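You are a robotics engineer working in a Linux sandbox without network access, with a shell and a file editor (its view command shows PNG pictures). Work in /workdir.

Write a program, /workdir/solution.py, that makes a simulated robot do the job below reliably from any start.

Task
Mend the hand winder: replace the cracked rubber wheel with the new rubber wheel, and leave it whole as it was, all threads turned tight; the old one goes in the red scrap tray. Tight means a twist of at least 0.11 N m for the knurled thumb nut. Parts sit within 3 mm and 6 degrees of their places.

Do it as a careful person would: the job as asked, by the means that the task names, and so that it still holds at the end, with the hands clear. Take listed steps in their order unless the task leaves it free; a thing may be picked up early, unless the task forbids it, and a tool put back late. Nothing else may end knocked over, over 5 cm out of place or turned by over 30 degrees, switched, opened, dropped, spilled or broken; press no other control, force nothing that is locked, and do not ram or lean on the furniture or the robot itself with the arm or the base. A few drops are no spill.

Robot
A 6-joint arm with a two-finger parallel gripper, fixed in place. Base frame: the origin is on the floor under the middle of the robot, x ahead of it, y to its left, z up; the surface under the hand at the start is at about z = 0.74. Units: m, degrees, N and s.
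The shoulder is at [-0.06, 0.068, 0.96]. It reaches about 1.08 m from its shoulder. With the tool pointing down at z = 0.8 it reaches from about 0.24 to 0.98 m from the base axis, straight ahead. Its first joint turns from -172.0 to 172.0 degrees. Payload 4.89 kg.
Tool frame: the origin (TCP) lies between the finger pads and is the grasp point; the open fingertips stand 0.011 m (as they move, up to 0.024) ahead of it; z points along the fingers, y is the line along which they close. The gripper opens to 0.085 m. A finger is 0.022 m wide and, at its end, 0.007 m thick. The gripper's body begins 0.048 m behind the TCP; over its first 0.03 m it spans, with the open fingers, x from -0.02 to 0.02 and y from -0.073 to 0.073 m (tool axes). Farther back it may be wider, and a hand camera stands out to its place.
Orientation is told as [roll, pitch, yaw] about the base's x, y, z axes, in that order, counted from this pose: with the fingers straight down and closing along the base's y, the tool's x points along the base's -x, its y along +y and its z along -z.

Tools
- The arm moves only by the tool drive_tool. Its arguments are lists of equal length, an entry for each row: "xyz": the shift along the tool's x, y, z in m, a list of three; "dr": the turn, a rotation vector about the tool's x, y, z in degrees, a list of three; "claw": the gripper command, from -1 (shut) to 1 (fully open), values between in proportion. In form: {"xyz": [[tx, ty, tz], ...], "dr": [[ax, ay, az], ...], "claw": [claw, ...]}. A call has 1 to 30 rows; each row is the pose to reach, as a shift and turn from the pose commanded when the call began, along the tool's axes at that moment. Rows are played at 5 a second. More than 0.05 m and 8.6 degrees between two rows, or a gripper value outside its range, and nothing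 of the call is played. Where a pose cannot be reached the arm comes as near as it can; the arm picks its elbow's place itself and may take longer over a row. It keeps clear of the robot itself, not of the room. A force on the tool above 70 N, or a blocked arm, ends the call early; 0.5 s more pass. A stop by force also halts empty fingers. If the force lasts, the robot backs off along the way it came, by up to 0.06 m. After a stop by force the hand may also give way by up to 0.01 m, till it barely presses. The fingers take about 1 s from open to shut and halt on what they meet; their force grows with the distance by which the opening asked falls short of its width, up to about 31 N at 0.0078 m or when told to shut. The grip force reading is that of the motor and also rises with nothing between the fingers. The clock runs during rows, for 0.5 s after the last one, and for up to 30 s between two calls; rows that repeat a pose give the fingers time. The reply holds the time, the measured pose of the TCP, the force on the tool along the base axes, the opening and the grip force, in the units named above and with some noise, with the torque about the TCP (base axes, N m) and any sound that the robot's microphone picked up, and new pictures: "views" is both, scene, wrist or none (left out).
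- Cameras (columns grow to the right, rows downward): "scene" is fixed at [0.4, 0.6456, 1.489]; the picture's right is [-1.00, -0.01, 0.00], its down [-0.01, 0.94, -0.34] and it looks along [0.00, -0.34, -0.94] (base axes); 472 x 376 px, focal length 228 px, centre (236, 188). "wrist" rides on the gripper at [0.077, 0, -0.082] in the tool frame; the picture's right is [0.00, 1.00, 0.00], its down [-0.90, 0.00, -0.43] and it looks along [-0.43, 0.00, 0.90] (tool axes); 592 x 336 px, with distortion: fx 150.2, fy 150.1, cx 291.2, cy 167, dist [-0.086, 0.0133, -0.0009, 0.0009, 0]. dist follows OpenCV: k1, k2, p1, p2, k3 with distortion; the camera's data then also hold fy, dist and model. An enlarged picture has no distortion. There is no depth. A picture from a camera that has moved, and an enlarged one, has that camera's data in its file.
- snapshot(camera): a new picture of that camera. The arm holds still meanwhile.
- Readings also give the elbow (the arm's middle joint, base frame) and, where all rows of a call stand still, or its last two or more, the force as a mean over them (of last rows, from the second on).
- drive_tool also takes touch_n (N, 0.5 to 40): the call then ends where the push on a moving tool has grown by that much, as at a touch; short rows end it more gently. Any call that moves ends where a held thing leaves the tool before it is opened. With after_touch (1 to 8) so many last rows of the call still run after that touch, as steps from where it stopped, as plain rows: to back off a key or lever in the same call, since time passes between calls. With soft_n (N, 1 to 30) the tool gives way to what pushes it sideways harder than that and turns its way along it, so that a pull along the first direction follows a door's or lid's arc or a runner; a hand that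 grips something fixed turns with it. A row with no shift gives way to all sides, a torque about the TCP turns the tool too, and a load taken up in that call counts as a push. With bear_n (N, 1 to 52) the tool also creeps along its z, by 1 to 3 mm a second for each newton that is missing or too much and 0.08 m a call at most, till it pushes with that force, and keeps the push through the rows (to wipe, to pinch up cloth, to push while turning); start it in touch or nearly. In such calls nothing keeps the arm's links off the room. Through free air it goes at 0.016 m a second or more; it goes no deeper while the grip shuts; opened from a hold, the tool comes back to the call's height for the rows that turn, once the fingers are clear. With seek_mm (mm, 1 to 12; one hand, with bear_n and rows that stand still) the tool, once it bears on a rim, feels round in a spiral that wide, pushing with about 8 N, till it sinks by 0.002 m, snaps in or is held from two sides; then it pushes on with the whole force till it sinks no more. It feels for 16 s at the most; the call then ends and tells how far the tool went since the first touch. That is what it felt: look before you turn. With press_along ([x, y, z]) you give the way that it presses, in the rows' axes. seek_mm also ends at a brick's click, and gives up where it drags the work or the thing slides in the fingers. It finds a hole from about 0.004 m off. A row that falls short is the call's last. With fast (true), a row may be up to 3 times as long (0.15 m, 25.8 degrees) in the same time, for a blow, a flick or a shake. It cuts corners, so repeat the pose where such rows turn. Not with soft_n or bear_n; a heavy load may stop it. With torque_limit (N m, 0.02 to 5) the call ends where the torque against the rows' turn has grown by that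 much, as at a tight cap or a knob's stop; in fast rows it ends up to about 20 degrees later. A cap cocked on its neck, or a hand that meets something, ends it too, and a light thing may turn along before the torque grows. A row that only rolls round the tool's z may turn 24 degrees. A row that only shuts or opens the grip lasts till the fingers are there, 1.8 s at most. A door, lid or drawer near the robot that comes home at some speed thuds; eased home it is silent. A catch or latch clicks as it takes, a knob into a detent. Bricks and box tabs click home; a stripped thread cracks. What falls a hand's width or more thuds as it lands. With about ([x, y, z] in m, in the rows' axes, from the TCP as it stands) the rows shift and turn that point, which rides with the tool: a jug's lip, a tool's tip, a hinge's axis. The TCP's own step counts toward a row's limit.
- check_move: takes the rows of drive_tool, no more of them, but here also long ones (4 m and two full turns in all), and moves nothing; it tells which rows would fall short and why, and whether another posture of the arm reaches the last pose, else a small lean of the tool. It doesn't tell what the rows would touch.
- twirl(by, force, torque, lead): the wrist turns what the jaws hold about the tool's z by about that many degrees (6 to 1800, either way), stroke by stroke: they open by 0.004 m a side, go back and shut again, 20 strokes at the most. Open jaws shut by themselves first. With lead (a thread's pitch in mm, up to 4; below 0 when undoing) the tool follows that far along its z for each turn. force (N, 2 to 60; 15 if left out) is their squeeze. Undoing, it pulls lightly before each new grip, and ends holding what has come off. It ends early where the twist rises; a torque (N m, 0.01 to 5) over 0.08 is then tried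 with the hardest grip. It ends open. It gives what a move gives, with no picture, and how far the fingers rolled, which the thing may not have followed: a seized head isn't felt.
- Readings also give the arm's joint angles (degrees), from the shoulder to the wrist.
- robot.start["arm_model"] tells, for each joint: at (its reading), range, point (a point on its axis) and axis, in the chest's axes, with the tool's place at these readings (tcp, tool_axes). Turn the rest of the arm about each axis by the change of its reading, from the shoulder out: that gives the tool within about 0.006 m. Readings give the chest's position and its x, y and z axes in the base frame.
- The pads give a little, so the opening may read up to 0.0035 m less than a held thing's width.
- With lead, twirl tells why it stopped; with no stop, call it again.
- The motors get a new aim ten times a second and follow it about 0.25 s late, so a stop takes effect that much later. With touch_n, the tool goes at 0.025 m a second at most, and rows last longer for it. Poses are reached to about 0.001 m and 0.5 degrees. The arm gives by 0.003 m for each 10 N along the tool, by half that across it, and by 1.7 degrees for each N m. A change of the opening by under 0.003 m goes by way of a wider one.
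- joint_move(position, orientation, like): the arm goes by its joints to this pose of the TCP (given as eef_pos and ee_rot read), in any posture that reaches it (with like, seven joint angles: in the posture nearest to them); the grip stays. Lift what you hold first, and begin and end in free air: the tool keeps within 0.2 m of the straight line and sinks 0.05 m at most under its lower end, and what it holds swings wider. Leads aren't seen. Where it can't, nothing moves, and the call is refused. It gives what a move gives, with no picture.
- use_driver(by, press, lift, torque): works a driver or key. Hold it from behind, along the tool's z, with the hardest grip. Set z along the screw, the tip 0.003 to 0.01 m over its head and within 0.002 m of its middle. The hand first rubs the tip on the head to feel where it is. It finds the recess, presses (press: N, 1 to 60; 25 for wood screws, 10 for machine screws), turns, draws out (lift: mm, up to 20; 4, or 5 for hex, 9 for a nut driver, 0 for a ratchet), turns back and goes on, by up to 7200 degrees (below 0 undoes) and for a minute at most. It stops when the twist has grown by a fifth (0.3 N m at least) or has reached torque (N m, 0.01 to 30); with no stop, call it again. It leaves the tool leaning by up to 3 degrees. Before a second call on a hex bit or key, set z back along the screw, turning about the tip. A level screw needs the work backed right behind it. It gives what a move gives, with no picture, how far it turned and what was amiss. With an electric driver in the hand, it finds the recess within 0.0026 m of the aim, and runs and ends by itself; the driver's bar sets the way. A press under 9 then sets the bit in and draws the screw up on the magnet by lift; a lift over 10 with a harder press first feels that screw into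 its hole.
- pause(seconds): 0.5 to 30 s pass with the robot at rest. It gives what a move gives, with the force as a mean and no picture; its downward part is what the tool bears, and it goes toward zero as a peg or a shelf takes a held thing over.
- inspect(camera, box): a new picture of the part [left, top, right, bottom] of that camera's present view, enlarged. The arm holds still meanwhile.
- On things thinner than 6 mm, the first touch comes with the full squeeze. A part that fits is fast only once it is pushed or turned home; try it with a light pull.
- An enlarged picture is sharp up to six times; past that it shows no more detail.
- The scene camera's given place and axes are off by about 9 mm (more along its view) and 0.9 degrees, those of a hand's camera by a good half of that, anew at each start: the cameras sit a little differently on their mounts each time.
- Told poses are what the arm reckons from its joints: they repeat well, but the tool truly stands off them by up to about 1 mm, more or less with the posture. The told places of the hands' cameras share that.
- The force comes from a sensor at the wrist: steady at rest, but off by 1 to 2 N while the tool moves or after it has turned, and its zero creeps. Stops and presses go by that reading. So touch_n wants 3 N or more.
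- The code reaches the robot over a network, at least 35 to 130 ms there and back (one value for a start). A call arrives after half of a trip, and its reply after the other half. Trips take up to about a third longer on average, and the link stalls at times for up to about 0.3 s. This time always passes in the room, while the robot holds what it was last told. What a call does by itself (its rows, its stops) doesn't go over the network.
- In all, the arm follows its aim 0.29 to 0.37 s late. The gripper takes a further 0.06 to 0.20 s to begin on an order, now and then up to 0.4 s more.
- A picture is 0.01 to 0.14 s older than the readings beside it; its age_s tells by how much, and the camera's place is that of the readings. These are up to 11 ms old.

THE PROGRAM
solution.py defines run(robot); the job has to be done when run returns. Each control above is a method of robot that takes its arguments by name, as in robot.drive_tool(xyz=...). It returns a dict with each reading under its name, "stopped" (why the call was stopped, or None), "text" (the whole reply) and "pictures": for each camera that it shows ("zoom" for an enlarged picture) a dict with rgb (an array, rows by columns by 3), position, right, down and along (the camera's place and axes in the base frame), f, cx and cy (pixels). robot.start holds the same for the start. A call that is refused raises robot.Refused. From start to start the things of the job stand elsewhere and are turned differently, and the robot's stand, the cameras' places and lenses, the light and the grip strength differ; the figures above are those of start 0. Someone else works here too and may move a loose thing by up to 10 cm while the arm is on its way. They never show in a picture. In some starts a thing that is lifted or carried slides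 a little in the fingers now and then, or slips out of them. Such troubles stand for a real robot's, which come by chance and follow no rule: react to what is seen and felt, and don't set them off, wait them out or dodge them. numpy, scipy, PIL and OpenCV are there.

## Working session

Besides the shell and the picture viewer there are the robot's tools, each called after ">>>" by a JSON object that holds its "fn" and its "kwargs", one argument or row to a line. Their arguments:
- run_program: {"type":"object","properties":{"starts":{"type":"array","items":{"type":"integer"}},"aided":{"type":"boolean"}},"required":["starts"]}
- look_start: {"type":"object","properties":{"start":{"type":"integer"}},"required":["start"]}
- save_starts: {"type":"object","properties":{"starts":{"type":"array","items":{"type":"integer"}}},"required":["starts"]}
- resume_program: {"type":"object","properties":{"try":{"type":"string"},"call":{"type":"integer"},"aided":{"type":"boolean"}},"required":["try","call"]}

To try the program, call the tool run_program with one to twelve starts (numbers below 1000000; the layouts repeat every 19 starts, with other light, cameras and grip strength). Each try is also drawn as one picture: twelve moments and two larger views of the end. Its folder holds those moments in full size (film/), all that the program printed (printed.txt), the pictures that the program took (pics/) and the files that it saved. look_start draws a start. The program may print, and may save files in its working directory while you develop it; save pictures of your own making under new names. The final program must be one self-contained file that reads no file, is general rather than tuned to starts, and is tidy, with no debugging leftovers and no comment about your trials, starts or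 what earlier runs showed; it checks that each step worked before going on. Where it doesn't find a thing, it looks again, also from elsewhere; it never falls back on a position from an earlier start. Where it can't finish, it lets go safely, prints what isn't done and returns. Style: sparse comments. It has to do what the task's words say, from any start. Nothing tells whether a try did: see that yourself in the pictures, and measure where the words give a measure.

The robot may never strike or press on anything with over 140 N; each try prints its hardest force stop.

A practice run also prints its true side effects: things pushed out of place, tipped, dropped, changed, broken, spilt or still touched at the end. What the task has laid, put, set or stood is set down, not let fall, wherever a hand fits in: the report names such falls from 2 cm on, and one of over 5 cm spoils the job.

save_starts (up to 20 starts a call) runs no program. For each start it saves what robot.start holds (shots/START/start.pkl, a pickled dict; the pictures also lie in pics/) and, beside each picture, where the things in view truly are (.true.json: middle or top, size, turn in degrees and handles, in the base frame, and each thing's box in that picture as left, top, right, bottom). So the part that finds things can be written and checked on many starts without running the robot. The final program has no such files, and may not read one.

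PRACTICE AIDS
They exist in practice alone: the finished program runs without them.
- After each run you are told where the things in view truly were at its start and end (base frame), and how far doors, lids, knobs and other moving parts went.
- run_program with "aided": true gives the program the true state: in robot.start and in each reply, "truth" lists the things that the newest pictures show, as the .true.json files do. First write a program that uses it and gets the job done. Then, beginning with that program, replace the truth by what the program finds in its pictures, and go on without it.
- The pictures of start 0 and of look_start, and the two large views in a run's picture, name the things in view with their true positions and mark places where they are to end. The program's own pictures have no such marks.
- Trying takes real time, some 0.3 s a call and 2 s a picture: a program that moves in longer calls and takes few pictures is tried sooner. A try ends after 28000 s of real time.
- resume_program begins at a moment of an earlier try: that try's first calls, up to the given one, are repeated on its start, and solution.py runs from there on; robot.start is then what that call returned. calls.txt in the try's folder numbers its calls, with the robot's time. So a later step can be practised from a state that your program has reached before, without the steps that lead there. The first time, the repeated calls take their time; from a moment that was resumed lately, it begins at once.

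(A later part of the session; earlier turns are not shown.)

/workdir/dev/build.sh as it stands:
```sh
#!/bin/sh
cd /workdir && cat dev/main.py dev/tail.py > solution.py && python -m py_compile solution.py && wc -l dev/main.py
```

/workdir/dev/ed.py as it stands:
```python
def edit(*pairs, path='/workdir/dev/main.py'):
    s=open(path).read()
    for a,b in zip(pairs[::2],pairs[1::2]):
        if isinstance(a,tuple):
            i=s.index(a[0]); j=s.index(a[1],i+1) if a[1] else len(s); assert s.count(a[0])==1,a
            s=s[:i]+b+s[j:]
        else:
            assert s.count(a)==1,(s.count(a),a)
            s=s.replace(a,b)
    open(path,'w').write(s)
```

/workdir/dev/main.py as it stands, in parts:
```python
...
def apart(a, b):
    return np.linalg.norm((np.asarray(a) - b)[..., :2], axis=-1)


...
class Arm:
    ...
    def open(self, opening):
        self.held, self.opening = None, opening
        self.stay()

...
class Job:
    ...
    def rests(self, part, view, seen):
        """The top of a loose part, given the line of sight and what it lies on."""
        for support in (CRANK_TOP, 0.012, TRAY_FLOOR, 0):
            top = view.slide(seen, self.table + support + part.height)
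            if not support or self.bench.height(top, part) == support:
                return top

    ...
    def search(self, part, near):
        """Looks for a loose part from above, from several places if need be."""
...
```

>>> {"fn": "run_program", "kwargs": {
  "starts": [3117,2319,2281,1024,119,157,158,164,169,160,170,171]
}}

```text
start 3117: the program ran to its end; ended at 564 s after 324 calls; force stops 0; side effects: none; picture: runs/031_start3117/film.png
truly, at the start (base frame, m): new rubber wheel middle [0.538, -0.258, 0.746], turned 124.0 degrees; brass bobbin middle [0.717, -0.334, 0.775], turned -90.0 degrees; knurled thumb nut middle [0.717, -0.334, 0.788], turned -90.0 degrees; cracked rubber wheel middle [0.717, -0.334, 0.763], turned -90.0 degrees; red scrap tray top [0.602, -0.361, 0.744], turned -26.0 degrees; cream lifter lever middle [0.676, 0.112, 0.893], turned to 0.0 degrees (shut 0.0, open 55.0); spare machine foot holder middle [0.703, 0.182, 0.854], slid to 0.0 (shut 0.0, open 0.009); green pattern dial middle [0.635, -0.013, 0.896], turned to -60.0 degrees (shut -60.0, open 60.0); red trip lever middle [0.733, 0.207, 0.872], slid to 0.0 (shut 0.0, open 0.036); blue spares tray middle [0.582, -0.169, 0.748], turned -90.0 degrees
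truly, at the end (base frame, m): new rubber wheel middle [0.717, -0.334, 0.763], turned 135.0 degrees; brass bobbin middle [0.717, -0.334, 0.775], turned -145.0 degrees; knurled thumb nut middle [0.717, -0.334, 0.788], turned -174.0 degrees; cracked rubber wheel middle [0.606, -0.363, 0.75], turned -100.0 degrees; red scrap tray top [0.602, -0.361, 0.744], turned -26.0 degrees; winder crank middle [0.717, -0.266, 0.764], turned to 0.0 degrees (shut 0.0, open 360.0); green pattern dial middle [0.635, -0.013, 0.896], turned to -60.0 degrees (shut -60.0, open 60.0); winder reel middle [0.731, -0.4, 0.779], turned 90.0 degrees; red scrap tray middle [0.602, -0.361, 0.752], turned 154.0 degrees; blue spares tray middle [0.582, -0.169, 0.748], turned -90.0 degrees; winder leaflet middle [0.912, -0.291, 0.873], turned -86.0 degrees; cream lifter lever middle [0.676, 0.112, 0.893], turned to 0.0 degrees (shut 0.0, open 55.0)
truly, parts that move: cream lifter lever turns from 0 (shut) to 55 (open) degrees: 0 at the start, 0 to 0 on the way, 0 at the end; spare machine foot holder slides from 0 (shut) to 9 (open) mm: 0 at the start, 0 to 0 on the way, 0 at the end; green pattern dial turns from -60 (shut) to 60 (open) degrees: -60 at the start, -60 to -60 on the way, -60 at the end; red trip lever slides from 0 (shut) to 36 (open) mm: 0 at the start, 0 to 0 on the way, 0 at the end; winder crank turns from 0 (shut) to 360 (open) degrees: 0 at the start, 0 to 0 on the way, 0 at the end
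Trying again: the fingers missed the bobbin.
The winder is mended.

start 2319: the program ran to its end; ended at 547 s after 300 calls; force stops 0; side effects: none; picture: runs/031_start2319/film.png
truly, at the start (base frame, m): new rubber wheel middle [0.538, -0.258, 0.746], turned 124.0 degrees; brass bobbin middle [0.717, -0.334, 0.775], turned -90.0 degrees; knurled thumb nut middle [0.717, -0.334, 0.788], turned -90.0 degrees; cracked rubber wheel middle [0.717, -0.334, 0.763], turned -90.0 degrees; red scrap tray top [0.602, -0.361, 0.744], turned -26.0 degrees; green pattern dial middle [0.635, -0.013, 0.896], turned to -60.0 degrees (shut -60.0, open 60.0); cream lifter lever middle [0.676, 0.112, 0.893], turned to 0.0 degrees (shut 0.0, open 55.0); blue spares tray middle [0.582, -0.169, 0.748], turned -90.0 degrees; spare machine foot holder middle [0.703, 0.182, 0.854], slid to 0.0 (shut 0.0, open 0.009); winder crank middle [0.717, -0.266, 0.764], turned to 0.0 degrees (shut 0.0, open 360.0); red trip lever middle [0.733, 0.207, 0.872], slid to 0.0 (shut 0.0, open 0.036); red scrap tray middle [0.602, -0.361, 0.752], turned 154.0 degrees; winder leaflet middle [0.912, -0.291, 0.873], turned -86.0 degrees; winder reel middle [0.731, -0.4, 0.779], turned 90.0 degrees
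truly, at the end (base frame, m): new rubber wheel middle [0.717, -0.334, 0.763], turned 136.0 degrees; brass bobbin middle [0.717, -0.334, 0.775], turned -90.0 degrees; knurled thumb nut middle [0.717, -0.334, 0.788], turned 7.0 degrees; cracked rubber wheel middle [0.606, -0.364, 0.75], turned -102.0 degrees; red scrap tray top [0.602, -0.361, 0.744], turned -26.0 degrees; winder crank middle [0.717, -0.266, 0.764], turned to 0.0 degrees (shut 0.0, open 360.0); green pattern dial middle [0.635, -0.013, 0.896], turned to -60.0 degrees (shut -60.0, open 60.0); winder reel middle [0.731, -0.4, 0.779], turned 90.0 degrees; red scrap tray middle [0.602, -0.361, 0.752], turned 154.0 degrees; blue spares tray middle [0.582, -0.169, 0.748], turned -90.0 degrees; winder leaflet middle [0.912, -0.291, 0.873], turned -86.0 degrees; cream lifter lever middle [0.676, 0.112, 0.893], turned to 0.0 degrees (shut 0.0, open 55.0)
truly, parts that move: green pattern dial turns from -60 (shut) to 60 (open) degrees: -60 at the start, -60 to -60 on the way, -60 at the end; cream lifter lever turns from 0 (shut) to 55 (open) degrees: 0 at the start, 0 to 0 on the way, 0 at the end; spare machine foot holder slides from 0 (shut) to 9 (open) mm: 0 at the start, 0 to 0 on the way, 0 at the end; winder crank turns from 0 (shut) to 360 (open) degrees: 0 at the start, 0 to 0 on the way, 0 at the end; red trip lever slides from 0 (shut) to 36 (open) mm: 0 at the start, 0 to 0 on the way, 0 at the end
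The winder is mended.

start 2281: the program ran to its end; ended at 531 s after 306 calls; force stops 0; side effects: none; picture: runs/031_start2281/film.png
truly, at the start (base frame, m): new rubber wheel middle [0.538, -0.257, 0.746], turned 124.0 degrees; red scrap tray top [0.602, -0.361, 0.744], turned -26.0 degrees; green pattern dial middle [0.635, -0.012, 0.896], turned to -60.0 degrees (shut -60.0, open 60.0); cream lifter lever middle [0.676, 0.113, 0.893], turned to 0.0 degrees (shut 0.0, open 55.0); blue spares tray middle [0.582, -0.168, 0.748], turned -90.0 degrees; winder crank middle [0.717, -0.266, 0.764], turned to 0.0 degrees (shut 0.0, open 360.0); red scrap tray middle [0.602, -0.361, 0.752], turned 154.0 degrees; spare machine foot holder middle [0.703, 0.182, 0.854], slid to 0.0 (shut 0.0, open 0.009)
truly, at the end (base frame, m): new rubber wheel middle [0.717, -0.334, 0.763], turned 136.0 degrees; brass bobbin middle [0.717, -0.334, 0.775], turned -90.0 degrees; knurled thumb nut middle [0.717, -0.334, 0.789], turned -158.0 degrees; cracked rubber wheel middle [0.603, -0.362, 0.75], turned -102.0 degrees; red scrap tray top [0.602, -0.361, 0.744], turned -26.0 degrees; winder crank middle [0.717, -0.266, 0.764], turned to 0.0 degrees (shut 0.0, open 360.0); green pattern dial middle [0.635, -0.012, 0.896], turned to -60.0 degrees (shut -60.0, open 60.0); winder reel middle [0.731, -0.399, 0.779], turned 90.0 degrees; red scrap tray middle [0.602, -0.361, 0.752], turned 154.0 degrees; blue spares tray middle [0.582, -0.168, 0.748], turned -90.0 degrees; winder leaflet middle [0.912, -0.291, 0.873], turned -86.0 degrees; cream lifter lever middle [0.676, 0.113, 0.893], turned to 0.0 degrees (shut 0.0, open 55.0)
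truly, parts that move: green pattern dial turns from -60 (shut) to 60 (open) degrees: -60 at the start, -60 to -60 on the way, -60 at the end; cream lifter lever turns from 0 (shut) to 55 (open) degrees: 0 at the start, 0 to 0 on the way, 0 at the end; winder crank turns from 0 (shut) to 360 (open) degrees: 0 at the start, 0 to 0 on the way, 0 at the end; spare machine foot holder slides from 0 (shut) to 9 (open) mm: 0 at the start, 0 to 0 on the way, 0 at the end
The winder is mended.

start 1024: the program ran to its end; ended at 525 s after 297 calls; force stops 0; side effects: none; picture: runs/031_start1024/film.png
truly, at the start (base frame, m): new rubber wheel middle [0.31, 0.678, 0.746], turned 86.0 degrees; brass bobbin middle [0.334, 0.617, 0.775], turned 0.0 degrees; knurled thumb nut middle [0.334, 0.617, 0.788], turned 0.0 degrees; cracked rubber wheel middle [0.334, 0.617, 0.763], turned 0.0 degrees; red scrap tray top [0.464, 0.482, 0.744], turned 180.0 degrees; winder crank middle [0.266, 0.617, 0.764], turned to 0.0 degrees (shut 0.0, open 360.0); winder reel middle [0.4, 0.631, 0.779], turned 180.0 degrees; blue spares tray middle [0.169, 0.482, 0.748], turned 0.0 degrees; red scrap tray middle [0.464, 0.482, 0.752], turned 0.0 degrees; winder leaflet middle [0.338, 0.824, 0.873], turned 1.0 degrees
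truly, at the end (base frame, m): new rubber wheel middle [0.334, 0.617, 0.763], turned 0.0 degrees; brass bobbin middle [0.334, 0.617, 0.775], turned 0.0 degrees; knurled thumb nut middle [0.334, 0.617, 0.789], turned -85.0 degrees; cracked rubber wheel middle [0.469, 0.484, 0.75], turned -77.0 degrees; red scrap tray top [0.464, 0.482, 0.744], turned 180.0 degrees; winder crank middle [0.266, 0.617, 0.764], turned to 0.0 degrees (shut 0.0, open 360.0); winder reel middle [0.4, 0.631, 0.779], turned 180.0 degrees; green pattern dial middle [0.013, 0.535, 0.896], turned to -60.0 degrees (shut -60.0, open 60.0); blue spares tray middle [0.169, 0.482, 0.748], turned 0.0 degrees; red scrap tray middle [0.464, 0.482, 0.752], turned 0.0 degrees; winder leaflet middle [0.338, 0.824, 0.873], turned 1.0 degrees; cream lifter lever middle [-0.112, 0.576, 0.893], turned to 0.0 degrees (shut 0.0, open 55.0)
truly, parts that move: winder crank turns from 0 (shut) to 360 (open) degrees: 0 at the start, 0 to 0 on the way, 0 at the end; green pattern dial turns from -60 (shut) to 60 (open) degrees: -60 at the start, -60 to -60 on the way, -60 at the end; cream lifter lever turns from 0 (shut) to 55 (open) degrees: 0 at the start, 0 to 0 on the way, 0 at the end
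The winder is mended.

start 119: the program ran to its end; ended at 614 s after 361 calls; force stops 0; side effects: none; picture: runs/031_start119/film.png
truly, at the start (base frame, m): new rubber wheel middle [0.292, 0.522, 0.75], turned 115.0 degrees; brass bobbin middle [0.484, 0.617, 0.775], turned 0.0 degrees; knurled thumb nut middle [0.484, 0.617, 0.788], turned 0.0 degrees; red scrap tray top [0.465, 0.48, 0.744], turned -126.0 degrees; green pattern dial middle [0.163, 0.535, 0.896], turned to -60.0 degrees (shut -60.0, open 60.0); blue spares tray middle [0.267, 0.509, 0.748], turned 8.0 degrees; red scrap tray middle [0.465, 0.48, 0.752], turned 54.0 degrees
truly, at the end (base frame, m): new rubber wheel middle [0.484, 0.617, 0.763], turned 108.0 degrees; brass bobbin middle [0.484, 0.617, 0.775], turned 0.0 degrees; knurled thumb nut middle [0.484, 0.617, 0.789], turned 101.0 degrees; cracked rubber wheel middle [0.464, 0.483, 0.75], turned -28.0 degrees; red scrap tray top [0.465, 0.48, 0.744], turned -126.0 degrees; green pattern dial middle [0.163, 0.535, 0.896], turned to -60.0 degrees (shut -60.0, open 60.0); winder crank middle [0.416, 0.617, 0.764], turned to 0.0 degrees (shut 0.0, open 360.0); winder reel middle [0.55, 0.631, 0.779], turned -180.0 degrees; red scrap tray middle [0.465, 0.48, 0.752], turned 54.0 degrees; winder leaflet middle [0.441, 0.788, 0.873], turned -7.0 degrees; blue spares tray middle [0.267, 0.509, 0.748], turned 8.0 degrees; cream lifter lever middle [0.038, 0.576, 0.893], turned to 0.0 degrees (shut 0.0, open 55.0)
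truly, parts that move: green pattern dial turns from -60 (shut) to 60 (open) degrees: -60 at the start, -60 to -60 on the way, -60 at the end; winder crank turns from 0 (shut) to 360 (open) degrees: 0 at the start, 0 to 0 on the way, 0 at the end; cream lifter lever turns from 0 (shut) to 55 (open) degrees: 0 at the start, 0 to 0 on the way, 0 at the end
The winder is mended.

start 157: the program ran to its end; ended at 588 s after 341 calls; force stops 0; side effects: none; picture: runs/031_start157/film.png
truly, at the start (base frame, m): new rubber wheel middle [0.293, 0.522, 0.75], turned 115.0 degrees; knurled thumb nut middle [0.484, 0.617, 0.788], turned 0.0 degrees; red scrap tray top [0.465, 0.48, 0.744], turned -126.0 degrees; green pattern dial middle [0.163, 0.535, 0.896], turned to -60.0 degrees (shut -60.0, open 60.0); cream lifter lever middle [0.038, 0.576, 0.893], turned to 0.0 degrees (shut 0.0, open 55.0); blue spares tray middle [0.268, 0.509, 0.748], turned 8.0 degrees; winder crank middle [0.416, 0.617, 0.764], turned to 0.0 degrees (shut 0.0, open 360.0); red scrap tray middle [0.465, 0.48, 0.752], turned 54.0 degrees; winder leaflet middle [0.442, 0.788, 0.873], turned -8.0 degrees; winder reel middle [0.55, 0.631, 0.779], turned 180.0 degrees
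truly, at the end (base frame, m): new rubber wheel middle [0.484, 0.617, 0.763], turned 107.0 degrees; brass bobbin middle [0.484, 0.617, 0.775], turned 0.0 degrees; knurled thumb nut middle [0.484, 0.617, 0.788], turned -174.0 degrees; cracked rubber wheel middle [0.468, 0.481, 0.75], turned -26.0 degrees; red scrap tray top [0.465, 0.48, 0.744], turned -126.0 degrees; green pattern dial middle [0.163, 0.535, 0.896], turned to -60.0 degrees (shut -60.0, open 60.0); winder crank middle [0.416, 0.617, 0.764], turned to 0.0 degrees (shut 0.0, open 360.0); winder reel middle [0.55, 0.631, 0.779], turned 180.0 degrees; red scrap tray middle [0.465, 0.48, 0.752], turned 54.0 degrees; winder leaflet middle [0.442, 0.788, 0.873], turned -8.0 degrees; blue spares tray middle [0.268, 0.509, 0.748], turned 8.0 degrees; cream lifter lever middle [0.038, 0.576, 0.893], turned to 0.0 degrees (shut 0.0, open 55.0)
truly, parts that move: green pattern dial turns from -60 (shut) to 60 (open) degrees: -60 at the start, -60 to -60 on the way, -60 at the end; cream lifter lever turns from 0 (shut) to 55 (open) degrees: 0 at the start, 0 to 0 on the way, 0 at the end; winder crank turns from 0 (shut) to 360 (open) degrees: 0 at the start, 0 to 0 on the way, 0 at the end
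Trying again: the fingers missed the thumb nut.
The winder is mended.

start 158: the program ran to its end; ended at 567 s after 324 calls; force stops 0; side effects: none; picture: runs/031_start158/film.png
truly, at the start (base frame, m): new rubber wheel middle [0.28, 0.614, 0.748], turned -86.0 degrees; knurled thumb nut middle [0.434, 0.617, 0.788], turned 0.0 degrees; red scrap tray top [0.445, 0.491, 0.744], turned -122.0 degrees; green pattern dial middle [0.113, 0.535, 0.896], turned to -60.0 degrees (shut -60.0, open 60.0); cream lifter lever middle [-0.012, 0.576, 0.893], turned to 0.0 degrees (shut 0.0, open 55.0); blue spares tray middle [0.269, 0.482, 0.748], turned 0.0 degrees; winder crank middle [0.366, 0.617, 0.764], turned to 0.0 degrees (shut 0.0, open 360.0); red scrap tray middle [0.445, 0.491, 0.752], turned 58.0 degrees; winder leaflet middle [0.383, 0.793, 0.873], turned -4.0 degrees; winder reel middle [0.5, 0.631, 0.779], turned -180.0 degrees
truly, at the end (base frame, m): knurled thumb nut middle [0.434, 0.617, 0.788], turned 101.0 degrees; cracked rubber wheel middle [0.447, 0.492, 0.75], turned -15.0 degrees; red scrap tray top [0.445, 0.491, 0.744], turned -122.0 degrees; green pattern dial middle [0.113, 0.535, 0.896], turned to -60.0 degrees (shut -60.0, open 60.0); winder crank middle [0.366, 0.617, 0.764], turned to 0.0 degrees (shut 0.0, open 360.0); winder reel middle [0.5, 0.631, 0.779], turned -180.0 degrees; red scrap tray middle [0.445, 0.491, 0.752], turned 58.0 degrees; blue spares tray middle [0.269, 0.482, 0.748], turned 0.0 degrees; winder leaflet middle [0.383, 0.793, 0.873], turned -4.0 degrees; cream lifter lever middle [-0.012, 0.576, 0.893], turned to 0.0 degrees (shut 0.0, open 55.0)
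truly, parts that move: green pattern dial turns from -60 (shut) to 60 (open) degrees: -60 at the start, -60 to -60 on the way, -60 at the end; cream lifter lever turns from 0 (shut) to 55 (open) degrees: 0 at the start, 0 to 0 on the way, 0 at the end; winder crank turns from 0 (shut) to 360 (open) degrees: 0 at the start, 0 to 0 on the way, 0 at the end
The winder is mended.

start 164: the program ran to its end; ended at 566 s after 314 calls; force stops 0; side effects: none; picture: runs/031_start164/film.png
truly, at the start (base frame, m): new rubber wheel middle [0.629, 0.114, 0.746], turned 91.0 degrees; brass bobbin middle [0.767, -0.184, 0.775], turned -90.0 degrees; knurled thumb nut middle [0.767, -0.184, 0.788], turned -90.0 degrees; red scrap tray top [0.654, -0.198, 0.744], turned -170.0 degrees; green pattern dial middle [0.685, 0.138, 0.896], turned to -60.0 degrees (shut -60.0, open 60.0); cream lifter lever middle [0.726, 0.263, 0.893], turned to 0.0 degrees (shut 0.0, open 55.0); spare machine foot holder middle [0.753, 0.332, 0.854], slid to 0.0 (shut 0.0, open 0.009); blue spares tray middle [0.632, -0.018, 0.748], turned -90.0 degrees; red trip lever middle [0.783, 0.357, 0.872], slid to 0.0 (shut 0.0, open 0.036); winder crank middle [0.767, -0.116, 0.764], turned to 0.0 degrees (shut 0.0, open 360.0)
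truly, at the end (base frame, m): new rubber wheel middle [0.767, -0.184, 0.763], turned 139.0 degrees; brass bobbin middle [0.767, -0.184, 0.775], turned -90.0 degrees; knurled thumb nut middle [0.767, -0.184, 0.789], turned -9.0 degrees; cracked rubber wheel middle [0.661, -0.2, 0.75], turned -90.0 degrees; red scrap tray top [0.654, -0.198, 0.744], turned -170.0 degrees; winder crank middle [0.767, -0.116, 0.764], turned to 0.0 degrees (shut 0.0, open 360.0); winder reel middle [0.781, -0.249, 0.779], turned 90.0 degrees; red scrap tray middle [0.654, -0.198, 0.752], turned 10.0 degrees; green pattern dial middle [0.685, 0.138, 0.896], turned to -60.0 degrees (shut -60.0, open 60.0); blue spares tray middle [0.632, -0.018, 0.748], turned -90.0 degrees; winder leaflet middle [0.946, -0.163, 0.873], turned -87.0 degrees
truly, parts that move: green pattern dial turns from -60 (shut) to 60 (open) degrees: -60 at the start, -60 to -60 on the way, -60 at the end; cream lifter lever turns from 0 (shut) to 55 (open) degrees: 0 at the start, 0 to 0 on the way, 0 at the end; spare machine foot holder slides from 0 (shut) to 9 (open) mm: 0 at the start, 0 to 0 on the way, 0 at the end; red trip lever slides from 0 (shut) to 36 (open) mm: 0 at the start, 0 to 0 on the way, 0 at the end; winder crank turns from 0 (shut) to 360 (open) degrees: 0 at the start, 0 to 0 on the way, 0 at the end
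The winder is mended.

start 169: the program ran to its end; ended at 500 s after 299 calls; force stops 0; side effects: none; picture: runs/031_start169/film.png
truly, at the start (base frame, m): new rubber wheel middle [0.31, 0.678, 0.746], turned 86.0 degrees; brass bobbin middle [0.334, 0.617, 0.775], turned 0.0 degrees; knurled thumb nut middle [0.334, 0.617, 0.788], turned 0.0 degrees; cracked rubber wheel middle [0.334, 0.617, 0.763], turned 0.0 degrees; red scrap tray top [0.464, 0.482, 0.744], turned 180.0 degrees; red scrap tray middle [0.464, 0.482, 0.752], turned 0.0 degrees; winder reel middle [0.4, 0.631, 0.779], turned 180.0 degrees; blue spares tray middle [0.169, 0.482, 0.748], turned 0.0 degrees; winder crank middle [0.266, 0.617, 0.764], turned to 0.0 degrees (shut 0.0, open 360.0)
truly, at the end (base frame, m): knurled thumb nut middle [0.334, 0.617, 0.789], turned -81.0 degrees; cracked rubber wheel middle [0.466, 0.483, 0.75], turned -77.0 degrees; red scrap tray top [0.464, 0.482, 0.744], turned 180.0 degrees; winder crank middle [0.266, 0.617, 0.764], turned to 0.0 degrees (shut 0.0, open 360.0); green pattern dial middle [0.013, 0.535, 0.896], turned to -60.0 degrees (shut -60.0, open 60.0); winder reel middle [0.4, 0.631, 0.779], turned 180.0 degrees; blue spares tray middle [0.169, 0.482, 0.748], turned 0.0 degrees; red scrap tray middle [0.464, 0.482, 0.752], turned 0.0 degrees; winder leaflet middle [0.338, 0.824, 0.873], turned 1.0 degrees; cream lifter lever middle [-0.112, 0.576, 0.893], turned to 0.0 degrees (shut 0.0, open 55.0)
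truly, parts that move: winder crank turns from 0 (shut) to 360 (open) degrees: 0 at the start, 0 to 0 on the way, 0 at the end; green pattern dial turns from -60 (shut) to 60 (open) degrees: -60 at the start, -60 to -60 on the way, -60 at the end; cream lifter lever turns from 0 (shut) to 55 (open) degrees: 0 at the start, 0 to 0 on the way, 0 at the end
The winder is mended.

start 160: the program ran to its end; ended at 602 s after 332 calls; force stops 0; side effects: none; picture: runs/031_start160/film.png
truly, at the start (base frame, m): new rubber wheel middle [0.103, 0.678, 0.746], turned 140.0 degrees; knurled thumb nut middle [0.284, 0.667, 0.788], turned 0.0 degrees; red scrap tray top [0.414, 0.532, 0.744], turned 180.0 degrees; green pattern dial middle [-0.037, 0.585, 0.896], turned to -60.0 degrees (shut -60.0, open 60.0); blue spares tray middle [0.119, 0.532, 0.748], turned 0.0 degrees; cream lifter lever middle [-0.162, 0.626, 0.893], turned to 0.0 degrees (shut 0.0, open 55.0); winder crank middle [0.216, 0.667, 0.764], turned to 0.0 degrees (shut 0.0, open 360.0)
truly, at the end (base frame, m): knurled thumb nut middle [0.284, 0.667, 0.788], turned 92.0 degrees; cracked rubber wheel middle [0.415, 0.533, 0.75], turned -64.0 degrees; red scrap tray top [0.414, 0.532, 0.744], turned 180.0 degrees; winder crank middle [0.216, 0.667, 0.764], turned to 0.0 degrees (shut 0.0, open 360.0); winder reel middle [0.35, 0.681, 0.779], turned -180.0 degrees; green pattern dial middle [-0.037, 0.585, 0.896], turned to -60.0 degrees (shut -60.0, open 60.0); blue spares tray middle [0.119, 0.532, 0.748], turned 0.0 degrees; red scrap tray middle [0.414, 0.532, 0.752], turned 0.0 degrees; winder leaflet middle [0.231, 0.872, 0.873], turned 0.0 degrees
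truly, parts that move: green pattern dial turns from -60 (shut) to 60 (open) degrees: -60 at the start, -60 to -60 on the way, -60 at the end; cream lifter lever turns from 0 (shut) to 55 (open) degrees: 0 at the start, 0 to 0 on the way, 0 at the end; winder crank turns from 0 (shut) to 360 (open) degrees: 0 at the start, 0 to 0 on the way, 0 at the end
The winder is mended.

start 170: the program ran to its end; ended at 586 s after 361 calls; force stops 0; side effects: none; picture: runs/031_start170/film.png
truly, at the start (base frame, m): knurled thumb nut middle [0.484, 0.617, 0.788], turned 0.0 degrees; red scrap tray top [0.438, 0.49, 0.744], turned 2.0 degrees; red trip lever middle [-0.056, 0.633, 0.872], slid to 0.0 (shut 0.0, open 0.036); green pattern dial middle [0.163, 0.535, 0.896], turned to -60.0 degrees (shut -60.0, open 60.0); blue spares tray middle [0.319, 0.482, 0.748], turned 0.0 degrees
truly, at the end (base frame, m): new rubber wheel middle [0.484, 0.617, 0.763], turned 81.0 degrees; brass bobbin middle [0.484, 0.617, 0.775], turned 0.0 degrees; knurled thumb nut middle [0.484, 0.617, 0.789], turned 105.0 degrees; cracked rubber wheel middle [0.438, 0.491, 0.75], turned -66.0 degrees; red scrap tray top [0.438, 0.49, 0.744], turned 2.0 degrees; green pattern dial middle [0.163, 0.535, 0.896], turned to -60.0 degrees (shut -60.0, open 60.0); winder crank middle [0.416, 0.617, 0.764], turned to 0.0 degrees (shut 0.0, open 360.0); red scrap tray middle [0.438, 0.49, 0.752], turned -178.0 degrees; winder reel middle [0.55, 0.631, 0.779], turned 180.0 degrees; blue spares tray middle [0.319, 0.482, 0.748], turned 0.0 degrees; winder leaflet middle [0.511, 0.807, 0.873], turned -4.0 degrees; cream lifter lever middle [0.038, 0.576, 0.893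], turned to 0.0 degrees (shut 0.0, open 55.0)
truly, parts that move: red trip lever slides from 0 (shut) to 36 (open) mm: 0 at the start, 0 to 0 on the way, 0 at the end; green pattern dial turns from -60 (shut) to 60 (open) degrees: -60 at the start, -60 to -60 on the way, -60 at the end; winder crank turns from 0 (shut) to 360 (open) degrees: 0 at the start, 0 to 0 on the way, 0 at the end; cream lifter lever turns from 0 (shut) to 55 (open) degrees: 0 at the start, 0 to 0 on the way, 0 at the end; spare machine foot holder slides from 0 (shut) to 9 (open) mm: 0 at the start, 0 to 0 on the way, 0 at the end
The winder is mended.

start 171: the program ran to its end; ended at 555 s after 298 calls; force stops 0; side effects: none; picture: runs/031_start171/film.png
truly, at the start (base frame, m): new rubber wheel middle [0.387, 0.558, 0.746], turned -47.0 degrees; brass bobbin middle [0.534, 0.617, 0.775], turned 0.0 degrees; knurled thumb nut middle [0.534, 0.617, 0.788], turned 0.0 degrees; cracked rubber wheel middle [0.534, 0.617, 0.763], turned 0.0 degrees; red scrap tray top [0.503, 0.5, 0.744], turned -82.0 degrees
truly, at the end (base frame, m): new rubber wheel middle [0.534, 0.617, 0.763], turned -117.0 degrees; brass bobbin middle [0.534, 0.617, 0.775], turned -34.0 degrees; knurled thumb nut middle [0.534, 0.617, 0.788], turned -84.0 degrees; cracked rubber wheel middle [0.503, 0.505, 0.75], turned 0.0 degrees; red scrap tray top [0.503, 0.5, 0.744], turned -82.0 degrees; green pattern dial middle [0.213, 0.535, 0.896], turned to -60.0 degrees (shut -60.0, open 60.0); winder crank middle [0.466, 0.617, 0.764], turned to 0.0 degrees (shut 0.0, open 360.0); red scrap tray middle [0.503, 0.5, 0.752], turned 98.0 degrees; winder reel middle [0.6,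 0.631, 0.779], turned 180.0 degrees; blue spares tray middle [0.369, 0.482, 0.748], turned 0.0 degrees; winder leaflet middle [0.526, 0.797, 0.873], turned -8.0 degrees; cream lifter lever middle [0.088, 0.576, 0.893], turned to 0.0 degrees (shut 0.0, open 55.0)
truly, parts that move: green pattern dial turns from -60 (shut) to 60 (open) degrees: -60 at the start, -60 to -60 on the way, -60 at the end; winder crank turns from 0 (shut) to 360 (open) degrees: 0 at the start, 0 to 0 on the way, 0 at the end; cream lifter lever turns from 0 (shut) to 55 (open) degrees: 0 at the start, 0 to 0 on the way, 0 at the end
The winder is mended.
```

```bash
cd /workdir; python3 dev/sm.py 031; for d in runs/0{22,23,31}_start*; do echo ${d#runs/} $(grep "^= offset_in_hand" $d/log.txt | python3 -c "
import sys,re,numpy as np
for l in sys.stdin:
    m=re.match(r'= offset_in_hand\((\w+).*-> \((\[.*\]), (\w+)',l); print(m[1][:3],round(np.linalg.norm(eval(m[2])[:2])*1e3,1),'' if m[3]=='True' else 'ASKEW',end=' ')
") "| aside" $(grep -c "^> set_aside" $d/log.txt); done
```

```text
119 L5 search 2 0 twist ['0.015', '0.0275', '0.0225', '0.165'] top ['0.05612'] minscore [0.78, 0.87, 0.64, 0.78] tilt {} []
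157 L5 search 3 0 twist ['0.205'] top ['0.05596'] minscore [0.71, 0.88, 0.6, 0.77] tilt {} []
158 L6 search 2 0 twist ['0.025', '0.2375'] top ['0.05646'] minscore [0.7, 0.87, 0.6, 0.77] tilt {} []
160 L8 search 2 0 twist ['0.0175', '0.2575'] top ['0.05626'] minscore [0.7, 0.87, 0.64, 0.78] tilt {} []
164 L12 search 2 0 twist ['0.2'] top ['0.05607'] minscore [0.71, 0.87, 0.69, 0.81] tilt {} []
169 L17 search 2 0 twist ['0.19'] top ['0.0562'] minscore [0.7, 0.87, 0.52, 0.76] tilt {} []
170 L18 search 2 0 twist ['0.0225', '0.0325', '0.02', '0.2'] top ['0.05623'] minscore [0.74, 0.86, 0.63, 0.77] tilt {} []
171 L0 search 2 0 twist ['0.2625'] top ['0.0558'] minscore [0.67, 0.86, 0.58, 0.78] tilt {} []
1024 L17 search 2 0 twist ['0.195'] top ['0.05657'] minscore [0.7, 0.88, 0.62, 0.78] tilt {} []
2281 L1 search 2 0 twist ['0.1575'] top ['0.05692'] minscore [0.63, 0.86, 0.58, 0.77] tilt {} []
2319 L1 search 2 0 twist ['0.3375'] top ['0.0564'] minscore [0.72, 0.88, 0.6, 0.77] tilt {} []
3117 L1 search 3 0 twist ['0.2225'] top ['0.05621'] minscore [0.7, 0.87, 0.65, 0.78] tilt {} []
022_start100 new 0.2 bob 0.5 thu 0.5 | aside 2
022_start101 new 0.9 ASKEW new 0.4 bob 0.9 thu 0.2 | aside 3
022_start102 new 0.5 bob 1.0 thu 0.6 | aside 2
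022_start103 new 0.5 bob 0.1 thu 0.5 | aside 2
022_start104 new 0.3 bob 0.5 thu 0.2 | aside 2
022_start105 new 0.5 bob 0.3 thu 0.8 | aside 2
022_start106 new 0.3 bob 0.2 thu 0.3 | aside 2
022_start107 new 0.2 bob 0.6 thu 0.5 | aside 3
022_start108 new 0.2 bob 0.2 thu 0.6 | aside 2
022_start109 new 0.4 bob 0.2 thu 0.4 | aside 2
022_start110 new 0.5 bob 0.1 thu 0.3 | aside 2
022_start111 new 0.7 bob 0.1 thu 0.1 | aside 2
023_start112 new 2.3 ASKEW new 0.1 bob 0.6 thu 0.2 | aside 3
023_start113 new 0.1 bob 0.3 thu 0.2 | aside 2
023_start114 new 0.5 bob 0.5 thu 0.2 | aside 2
023_start115 new 0.3 bob 0.3 thu 0.9 | aside 2
023_start116 new 0.4 bob 0.6 thu 0.6 | aside 2
023_start117 new 0.3 bob 1.1 thu 0.1 | aside 3
023_start118 new 1.7 bob 0.4 thu 0.4 | aside 2
023_start119 | aside 2
023_start120 new 1.2 ASKEW new 0.9 bob 0.3 thu 0.2 | aside 3
023_start122 new 3.2 new 0.2 bob 0.7 thu 0.5 | aside 3
023_start124 new 0.2 bob 0.8 thu 0.4 | aside 2
023_start126 new 0.4 bob 0.4 thu 0.2 | aside 2
031_start1024 new 0.9 bob 0.3 thu 1.5 | aside 2
031_start119 new 1.3 bob 0.9 thu 0.3 | aside 2
031_start157 new 0.5 bob 0.4 thu 2.6 ASKEW thu 0.3 | aside 3
031_start158 new 1.1 bob 0.3 thu 0.5 | aside 2
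031_start160 new 1.9 new 0.0 bob 0.3 thu 0.3 | aside 3
031_start164 new 0.5 bob 0.3 thu 0.8 | aside 3
031_start169 new 0.1 bob 0.3 thu 0.2 | aside 2
031_start170 new 0.2 bob 0.5 thu 0.1 | aside 2
031_start171 new 0.6 bob 0.1 thu 0.1 | aside 2
031_start2281 new 0.2 bob 0.2 thu 1.2 | aside 2
031_start2319 new 0.4 bob 0.4 thu 0.4 | aside 2
031_start3117 new 0.4 bob 0.6 thu 0.4 | aside 2
```

View /workdir/runs/031_start170/film.png

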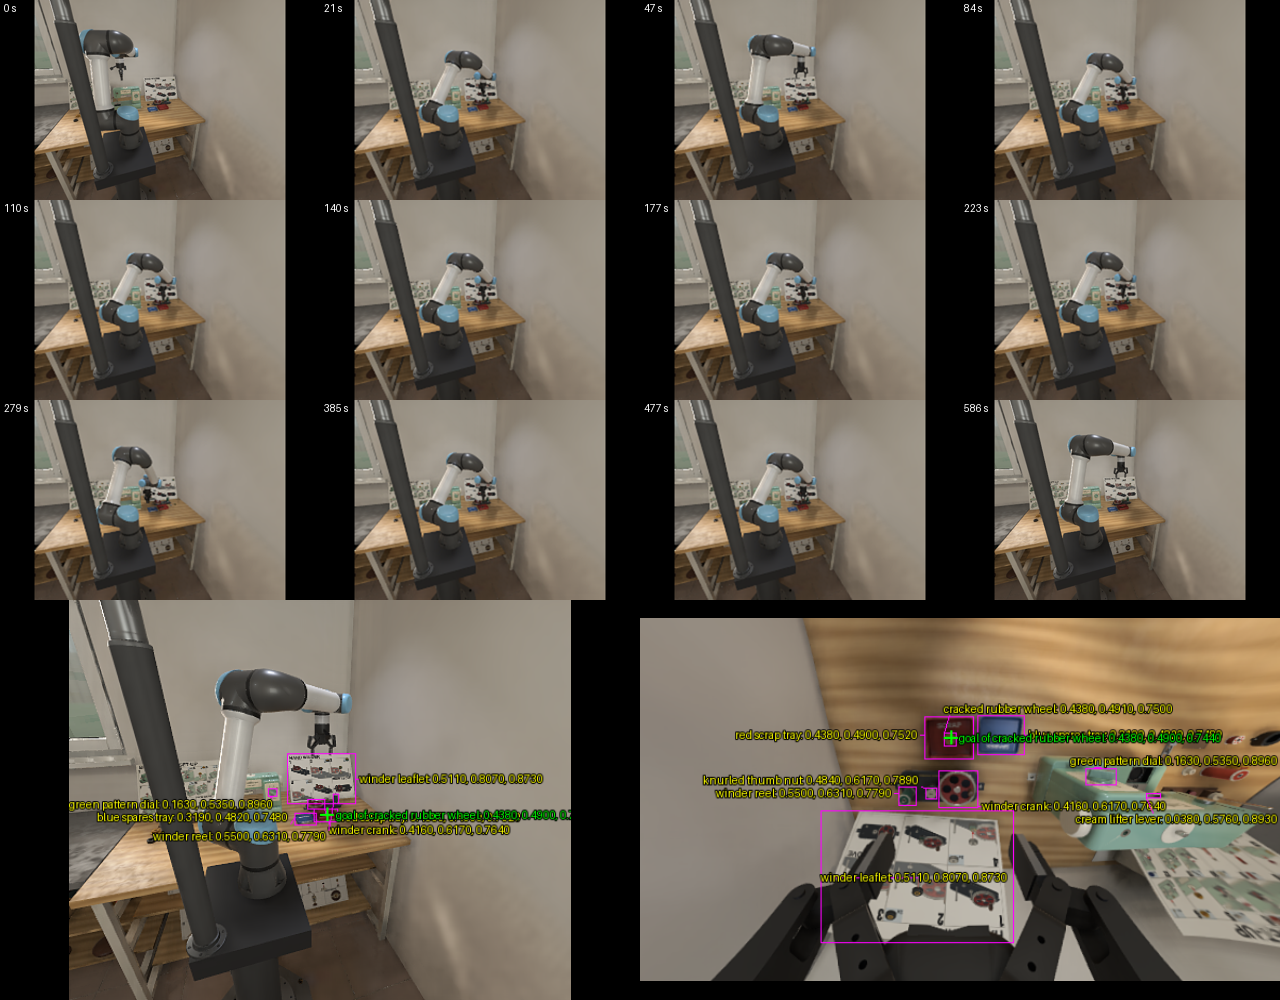

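```bash
cd /workdir; python3 - <<'EOF'
import re,glob
for d in sorted(glob.glob('runs/031_start*')):
    L=open(d+'/log.txt').read().split('\n'); i=max(k for k,l in enumerate(L) if l.startswith('> snug')); j=max(k for k,l in enumerate(L) if l.startswith('= snug'))
    r=[(eval(m[1])[2],m[2],float(m[3])) for l in L[i-1:j] for m in [re.search(r'\] (\[.*?\]) F .* Tz (\S+) w (\S+)',l)] if m]
    print(d[9:],round(r[0][0]),' '.join(t+('*' if w<.03 else '') for y,t,w in r))
EOF
grep -h -i "sound\|heard\|crack\b\|thud" runs/0{22,23,31}_start*/log.txt | cut -c1-250 | head
```

```text
start1024 128 -0.06* 0.01 0.02 0.02 0.02 0.02* 0.02* 0.11* 0.12* 0.15* 0.17* 0.15* 0.2* 0.2* 0.21* 0.01 0.01 0.01 0.01 0.01
start119 89 0.0* 0.04 0.04 0.03 0.03 0.03* 0.03* 0.09* 0.07* 0.14* 0.17* 0.18* 0.2* 0.21* 0.23* 0.05 0.06 0.06 0.05 0.05
start157 117 -0.12* 0.0 0.0 0.0 0.0 -0.02* 0.0* 0.14* 0.11* 0.16* 0.18* 0.21* -0.01 -0.01 -0.01 -0.01 -0.01
start158 118 -0.07* 0.0 0.0 0.0 0.01 -0.04* -0.04* 0.07* 0.1* 0.11* 0.16* 0.18* 0.14* 0.2* 0.17* 0.29* 0.02 0.03 0.02 0.02 0.02
start160 128 -0.09* 0.0 0.0 -0.01 0.0 -0.01* -0.02* 0.09* 0.1* 0.12* 0.14* 0.17* 0.17* 0.19* 0.16* 0.18* 0.29* 0.01 0.01 0.0 0.0 0.0
start164 34 -0.08* 0.0 0.01 0.01 0.0 0.02* 0.02* 0.14* 0.17* 0.2* 0.19* -0.01 0.0 -0.01 0.0 -0.01
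start169 123 -0.08* 0.01 0.01 0.01 0.02 0.03* 0.05* 0.13* 0.12* 0.15* 0.18* 0.19* 0.21* 0.01 0.01 0.01 0.01 0.01
start170 166 -0.06* 0.0 0.01 0.0 0.0 -0.01* -0.01* 0.09* 0.12* 0.15* 0.17* 0.2* 0.21* 0.01 0.0 0.01 0.0 0.01
start171 115 -0.15* -0.03 -0.03 -0.03 -0.03 -0.09* -0.05* 0.15* 0.14* 0.16* 0.14* 0.28* -0.01 -0.02 -0.01 -0.01 -0.01
start2281 42 -0.02* 0.02 0.03 0.03 0.03 0.03* 0.03* 0.1* 0.12* 0.14* 0.18* 0.2* 0.23* 0.06 0.06 0.06 0.05 0.06
start2319 26 -0.16* -0.02 -0.03 -0.02 -0.02 -0.04* -0.02* 0.14* 0.14* 0.13* 0.15* 0.33* -0.03 -0.04 -0.04 -0.03 -0.04
start3117 30 -0.09* 0.01 0.02 0.01 0.02 0.01* 0.03* 0.1* 0.15* 0.16* 0.18* 0.18* 0.18* 0.2* 0.18* 0.14* 0.15* 0.19* 0.23* -0.01 -0.01 -0.01 -0.02 -0.01
```

```bash
cd /workdir; python3 - <<'EOF'
import ast,re,collections
s=open('dev/main.py').read(); t=ast.parse(s)
words=collections.Counter(re.findall(r'\w+',s))
names=set()
for n in ast.walk(t):
    if isinstance(n,(ast.FunctionDef,ast.ClassDef)): names.add(n.name)
    if isinstance(n,ast.Name) and isinstance(n.ctx,ast.Store): names.add(n.id)
    if isinstance(n,ast.Attribute) and isinstance(n.ctx,ast.Store): names.add(n.attr)
    if isinstance(n,ast.alias): names.add(n.asname or n.name)
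print('used once:',[n for n in names if words[n]<2])
for f in ast.walk(t):
    if isinstance(f,ast.FunctionDef):
        st={n.id for n in ast.walk(f) if isinstance(n,ast.Name) and isinstance(n.ctx,ast.Store)}|{a.arg for a in f.args.args}
        ld={n.id for n in ast.walk(f) if isinstance(n,ast.Name) and isinstance(n.ctx,ast.Load)}
        if st-ld-{'_','self'}: print(f.name,st-ld)
EOF
grep -n "#" dev/main.py; grep -n -i "truth\|open(['\"]\|pickle\|start [0-9]\|trial\|debug" dev/main.py; diff dev/main_021.py dev/main.py | grep "^>"
```

```text
used once: ['run']
misfit {'point'}
21:# Heights over the table.
215:# seat: its top over the table when in place; hold: the TCP over its top when gripped.
267:        # Hue and sharp detail count, soft shadows don't.
354:        # Rows are relative, so the reckoned aim is drawn toward the reading to keep it from drifting.
410:        # Placing the camera by the hand's own reading keeps sight and motion in one frame.
451:    # Crank wheel, its handle, spindle, collar, reel and tensioner: along, across, top, radius.
454:    # Body, back, knuckles, camera and wrist as balls: ahead, sideways, up, radius.
457:    # A finger at several heights over its tip: height, half width, thickness.
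460:    # The forearm ends this far from the wrist, outward and to the left.
609:    # Getting about
704:    # Finding things
873:        # A part may lie on something unknown; the line of sight from above then tells its height.
883:    # Handling parts
915:        # A part taken at a slant is set down in the open and taken again upright.
1049:        # A part that fell into the tray is set down anew, unless the fingers find no room there.
> TENSIONER = np.array([0.057, -0.027, 0.027])
> TRAY_SURE = 0.42
>         return self.origin + ray * (z - self.origin[2]) / ray[..., 2:]
>     return ramp(plan.warm + plan.yellow, -0.1, -0.25) * plan.seen
>     colour = tray.colour(plan)
>     evidence = colour * (plan.ring(colour, 0.1, 0.14) < 0.25) - woodness(plan)
>         return self.plan.best(score * where)
>     # Crank wheel, its handle, spindle, collar, reel and tensioner: along, across, top, radius.
>     FITTINGS = ((-CRANK_TO_SPINDLE, 0, CRANK_TOP, 0.051), (-0.099, 0, 0.066, 0.009), (0, 0, NUT.seat, 0.003),
>                 (0, 0, 0.017, 0.007), (0.065, 0.014, 0.07, 0.016), (*TENSIONER, 0.009))
>     def __init__(self, base, spindle, heading, facing, mounted):
>         self.mounted = mounted
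>         for u, v, top, radius in (*self.FITTINGS, *[(0, 0, part.seat, part.width / 2) for part in self.mounted]):
>             if score > TRAY_SURE:
>     def may_hold(self, part, view, points):
>         """Rules out other parts, the wheel-like tensioner and all that is not table, such as the leaflet."""
>         tensioner = self.spindle + spin(UP * self.heading) @ TENSIONER
>         taken |= apart(view.slide(points, tensioner[2]), tensioner) < 0.009
>         regions, _ = ndimage.label(self.room > -0.008)
>         table = regions == regions[len(regions) // 2, len(regions) // 2]
>         return (self.lookup(1.0 * table, points @ XY) > 0.5) & ~taken
>         self.bench = Bench(arm.base, self.spindle, heading, self.facing, self.mounted)
>             score, seen = detect(view, part, tile, 0.125, 0.0006, where=partial(self.bench.may_hold, part, view))
>     def find_patch(self, part, near, radius, change, least):
>         view, points = change.plan.view, change.plan.points
>         score, seen = change.patch(self.bench.may_hold(part, view, points) & (apart(points, near) < radius))
>             self.bench.loose[part] = self.rests(part, view, seen)
>         if self.find_face(part, near, 0.3, change) or self.find_patch(part, near, 0.4, change, 0.5):
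>         if not (self.find_patch(part, near, 0.3, change, 0.35) or self.find_patch(part, near, 0.15, change, 0.2)):
>         score, seen = detect(view, part, near, 0.045, 0.0004, where=partial(self.bench.may_hold, part, view))
>             elif len(self.failed_at(loose[part])) > 2:
>                 self.set_right(part)
>         if score > TRAY_SURE and apart(seen, centre) < 0.01:
>             loaded = max(np.mean(twists[-2:]), twists[-1] - 0.03)
>             if loaded - idle > TIGHT + 0.035 or (step > 3 and loaded - idle < 0.04):
>         return loaded - arm.twist(4)
```

```bash
cd /workdir; for d in runs/0{22,23,29,30,31}_start*; do awk '/> check_scrap/{f=1} f&&/^= (detect|patch)/{match($0,/-> \([0-9.e-]*/); printf "%s%.2f ", substr($2,1,1), substr($0,RSTART+4,RLENGTH-4)} END{print ""}' $d/log.txt; done | sort | head -12; cat > /tmp/e1.py <<'EOF'
import sys; sys.path.insert(0,'/workdir/dev')
from ed import edit
edit("""            top = self.rests(part, view, seen)
            if score > best and""","""            top = self.rests(part, view, seen)
            score += 0.15 * (apart(top, near) < 0.006)
            if score > best and""",
"for (view, point), pixel in zip(sightings, pixels):","for (view, _), pixel in zip(sightings, pixels):")
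EOF
python3 /tmp/e1.py; sh dev/build.sh
```

```text
d0.45 d0.02 d0.01 d0.26 d0.15 d0.02 d0.01 d0.01 d0.26 p0.94 
d0.52 d0.05 d0.24 d0.05 d0.16 d0.04 d0.30 d0.02 d0.04 p0.83 
d0.53 d0.02 d0.21 d0.07 d0.30 d0.05 d0.24 d0.01 d0.20 p0.84 
d0.53 d0.06 d0.24 d0.05 d0.15 d0.05 d0.29 d0.02 d0.06 p0.94 
d0.54 d0.01 d0.16 d0.05 d0.27 d0.04 d0.22 d0.01 d0.10 p0.96 
d0.54 d0.05 d0.19 d0.04 d0.14 d0.05 d0.33 d0.01 d0.05 p0.99 
d0.56 d0.01 d0.18 d0.04 d0.26 d0.04 d0.23 d0.01 d0.06 
d0.56 d0.01 d0.19 d0.09 d0.28 d0.05 d0.27 d0.01 d0.33 
d0.56 d0.04 d0.01 d0.26 d0.22 d0.06 d0.01 d0.04 d0.26 
1229 dev/main.py
```

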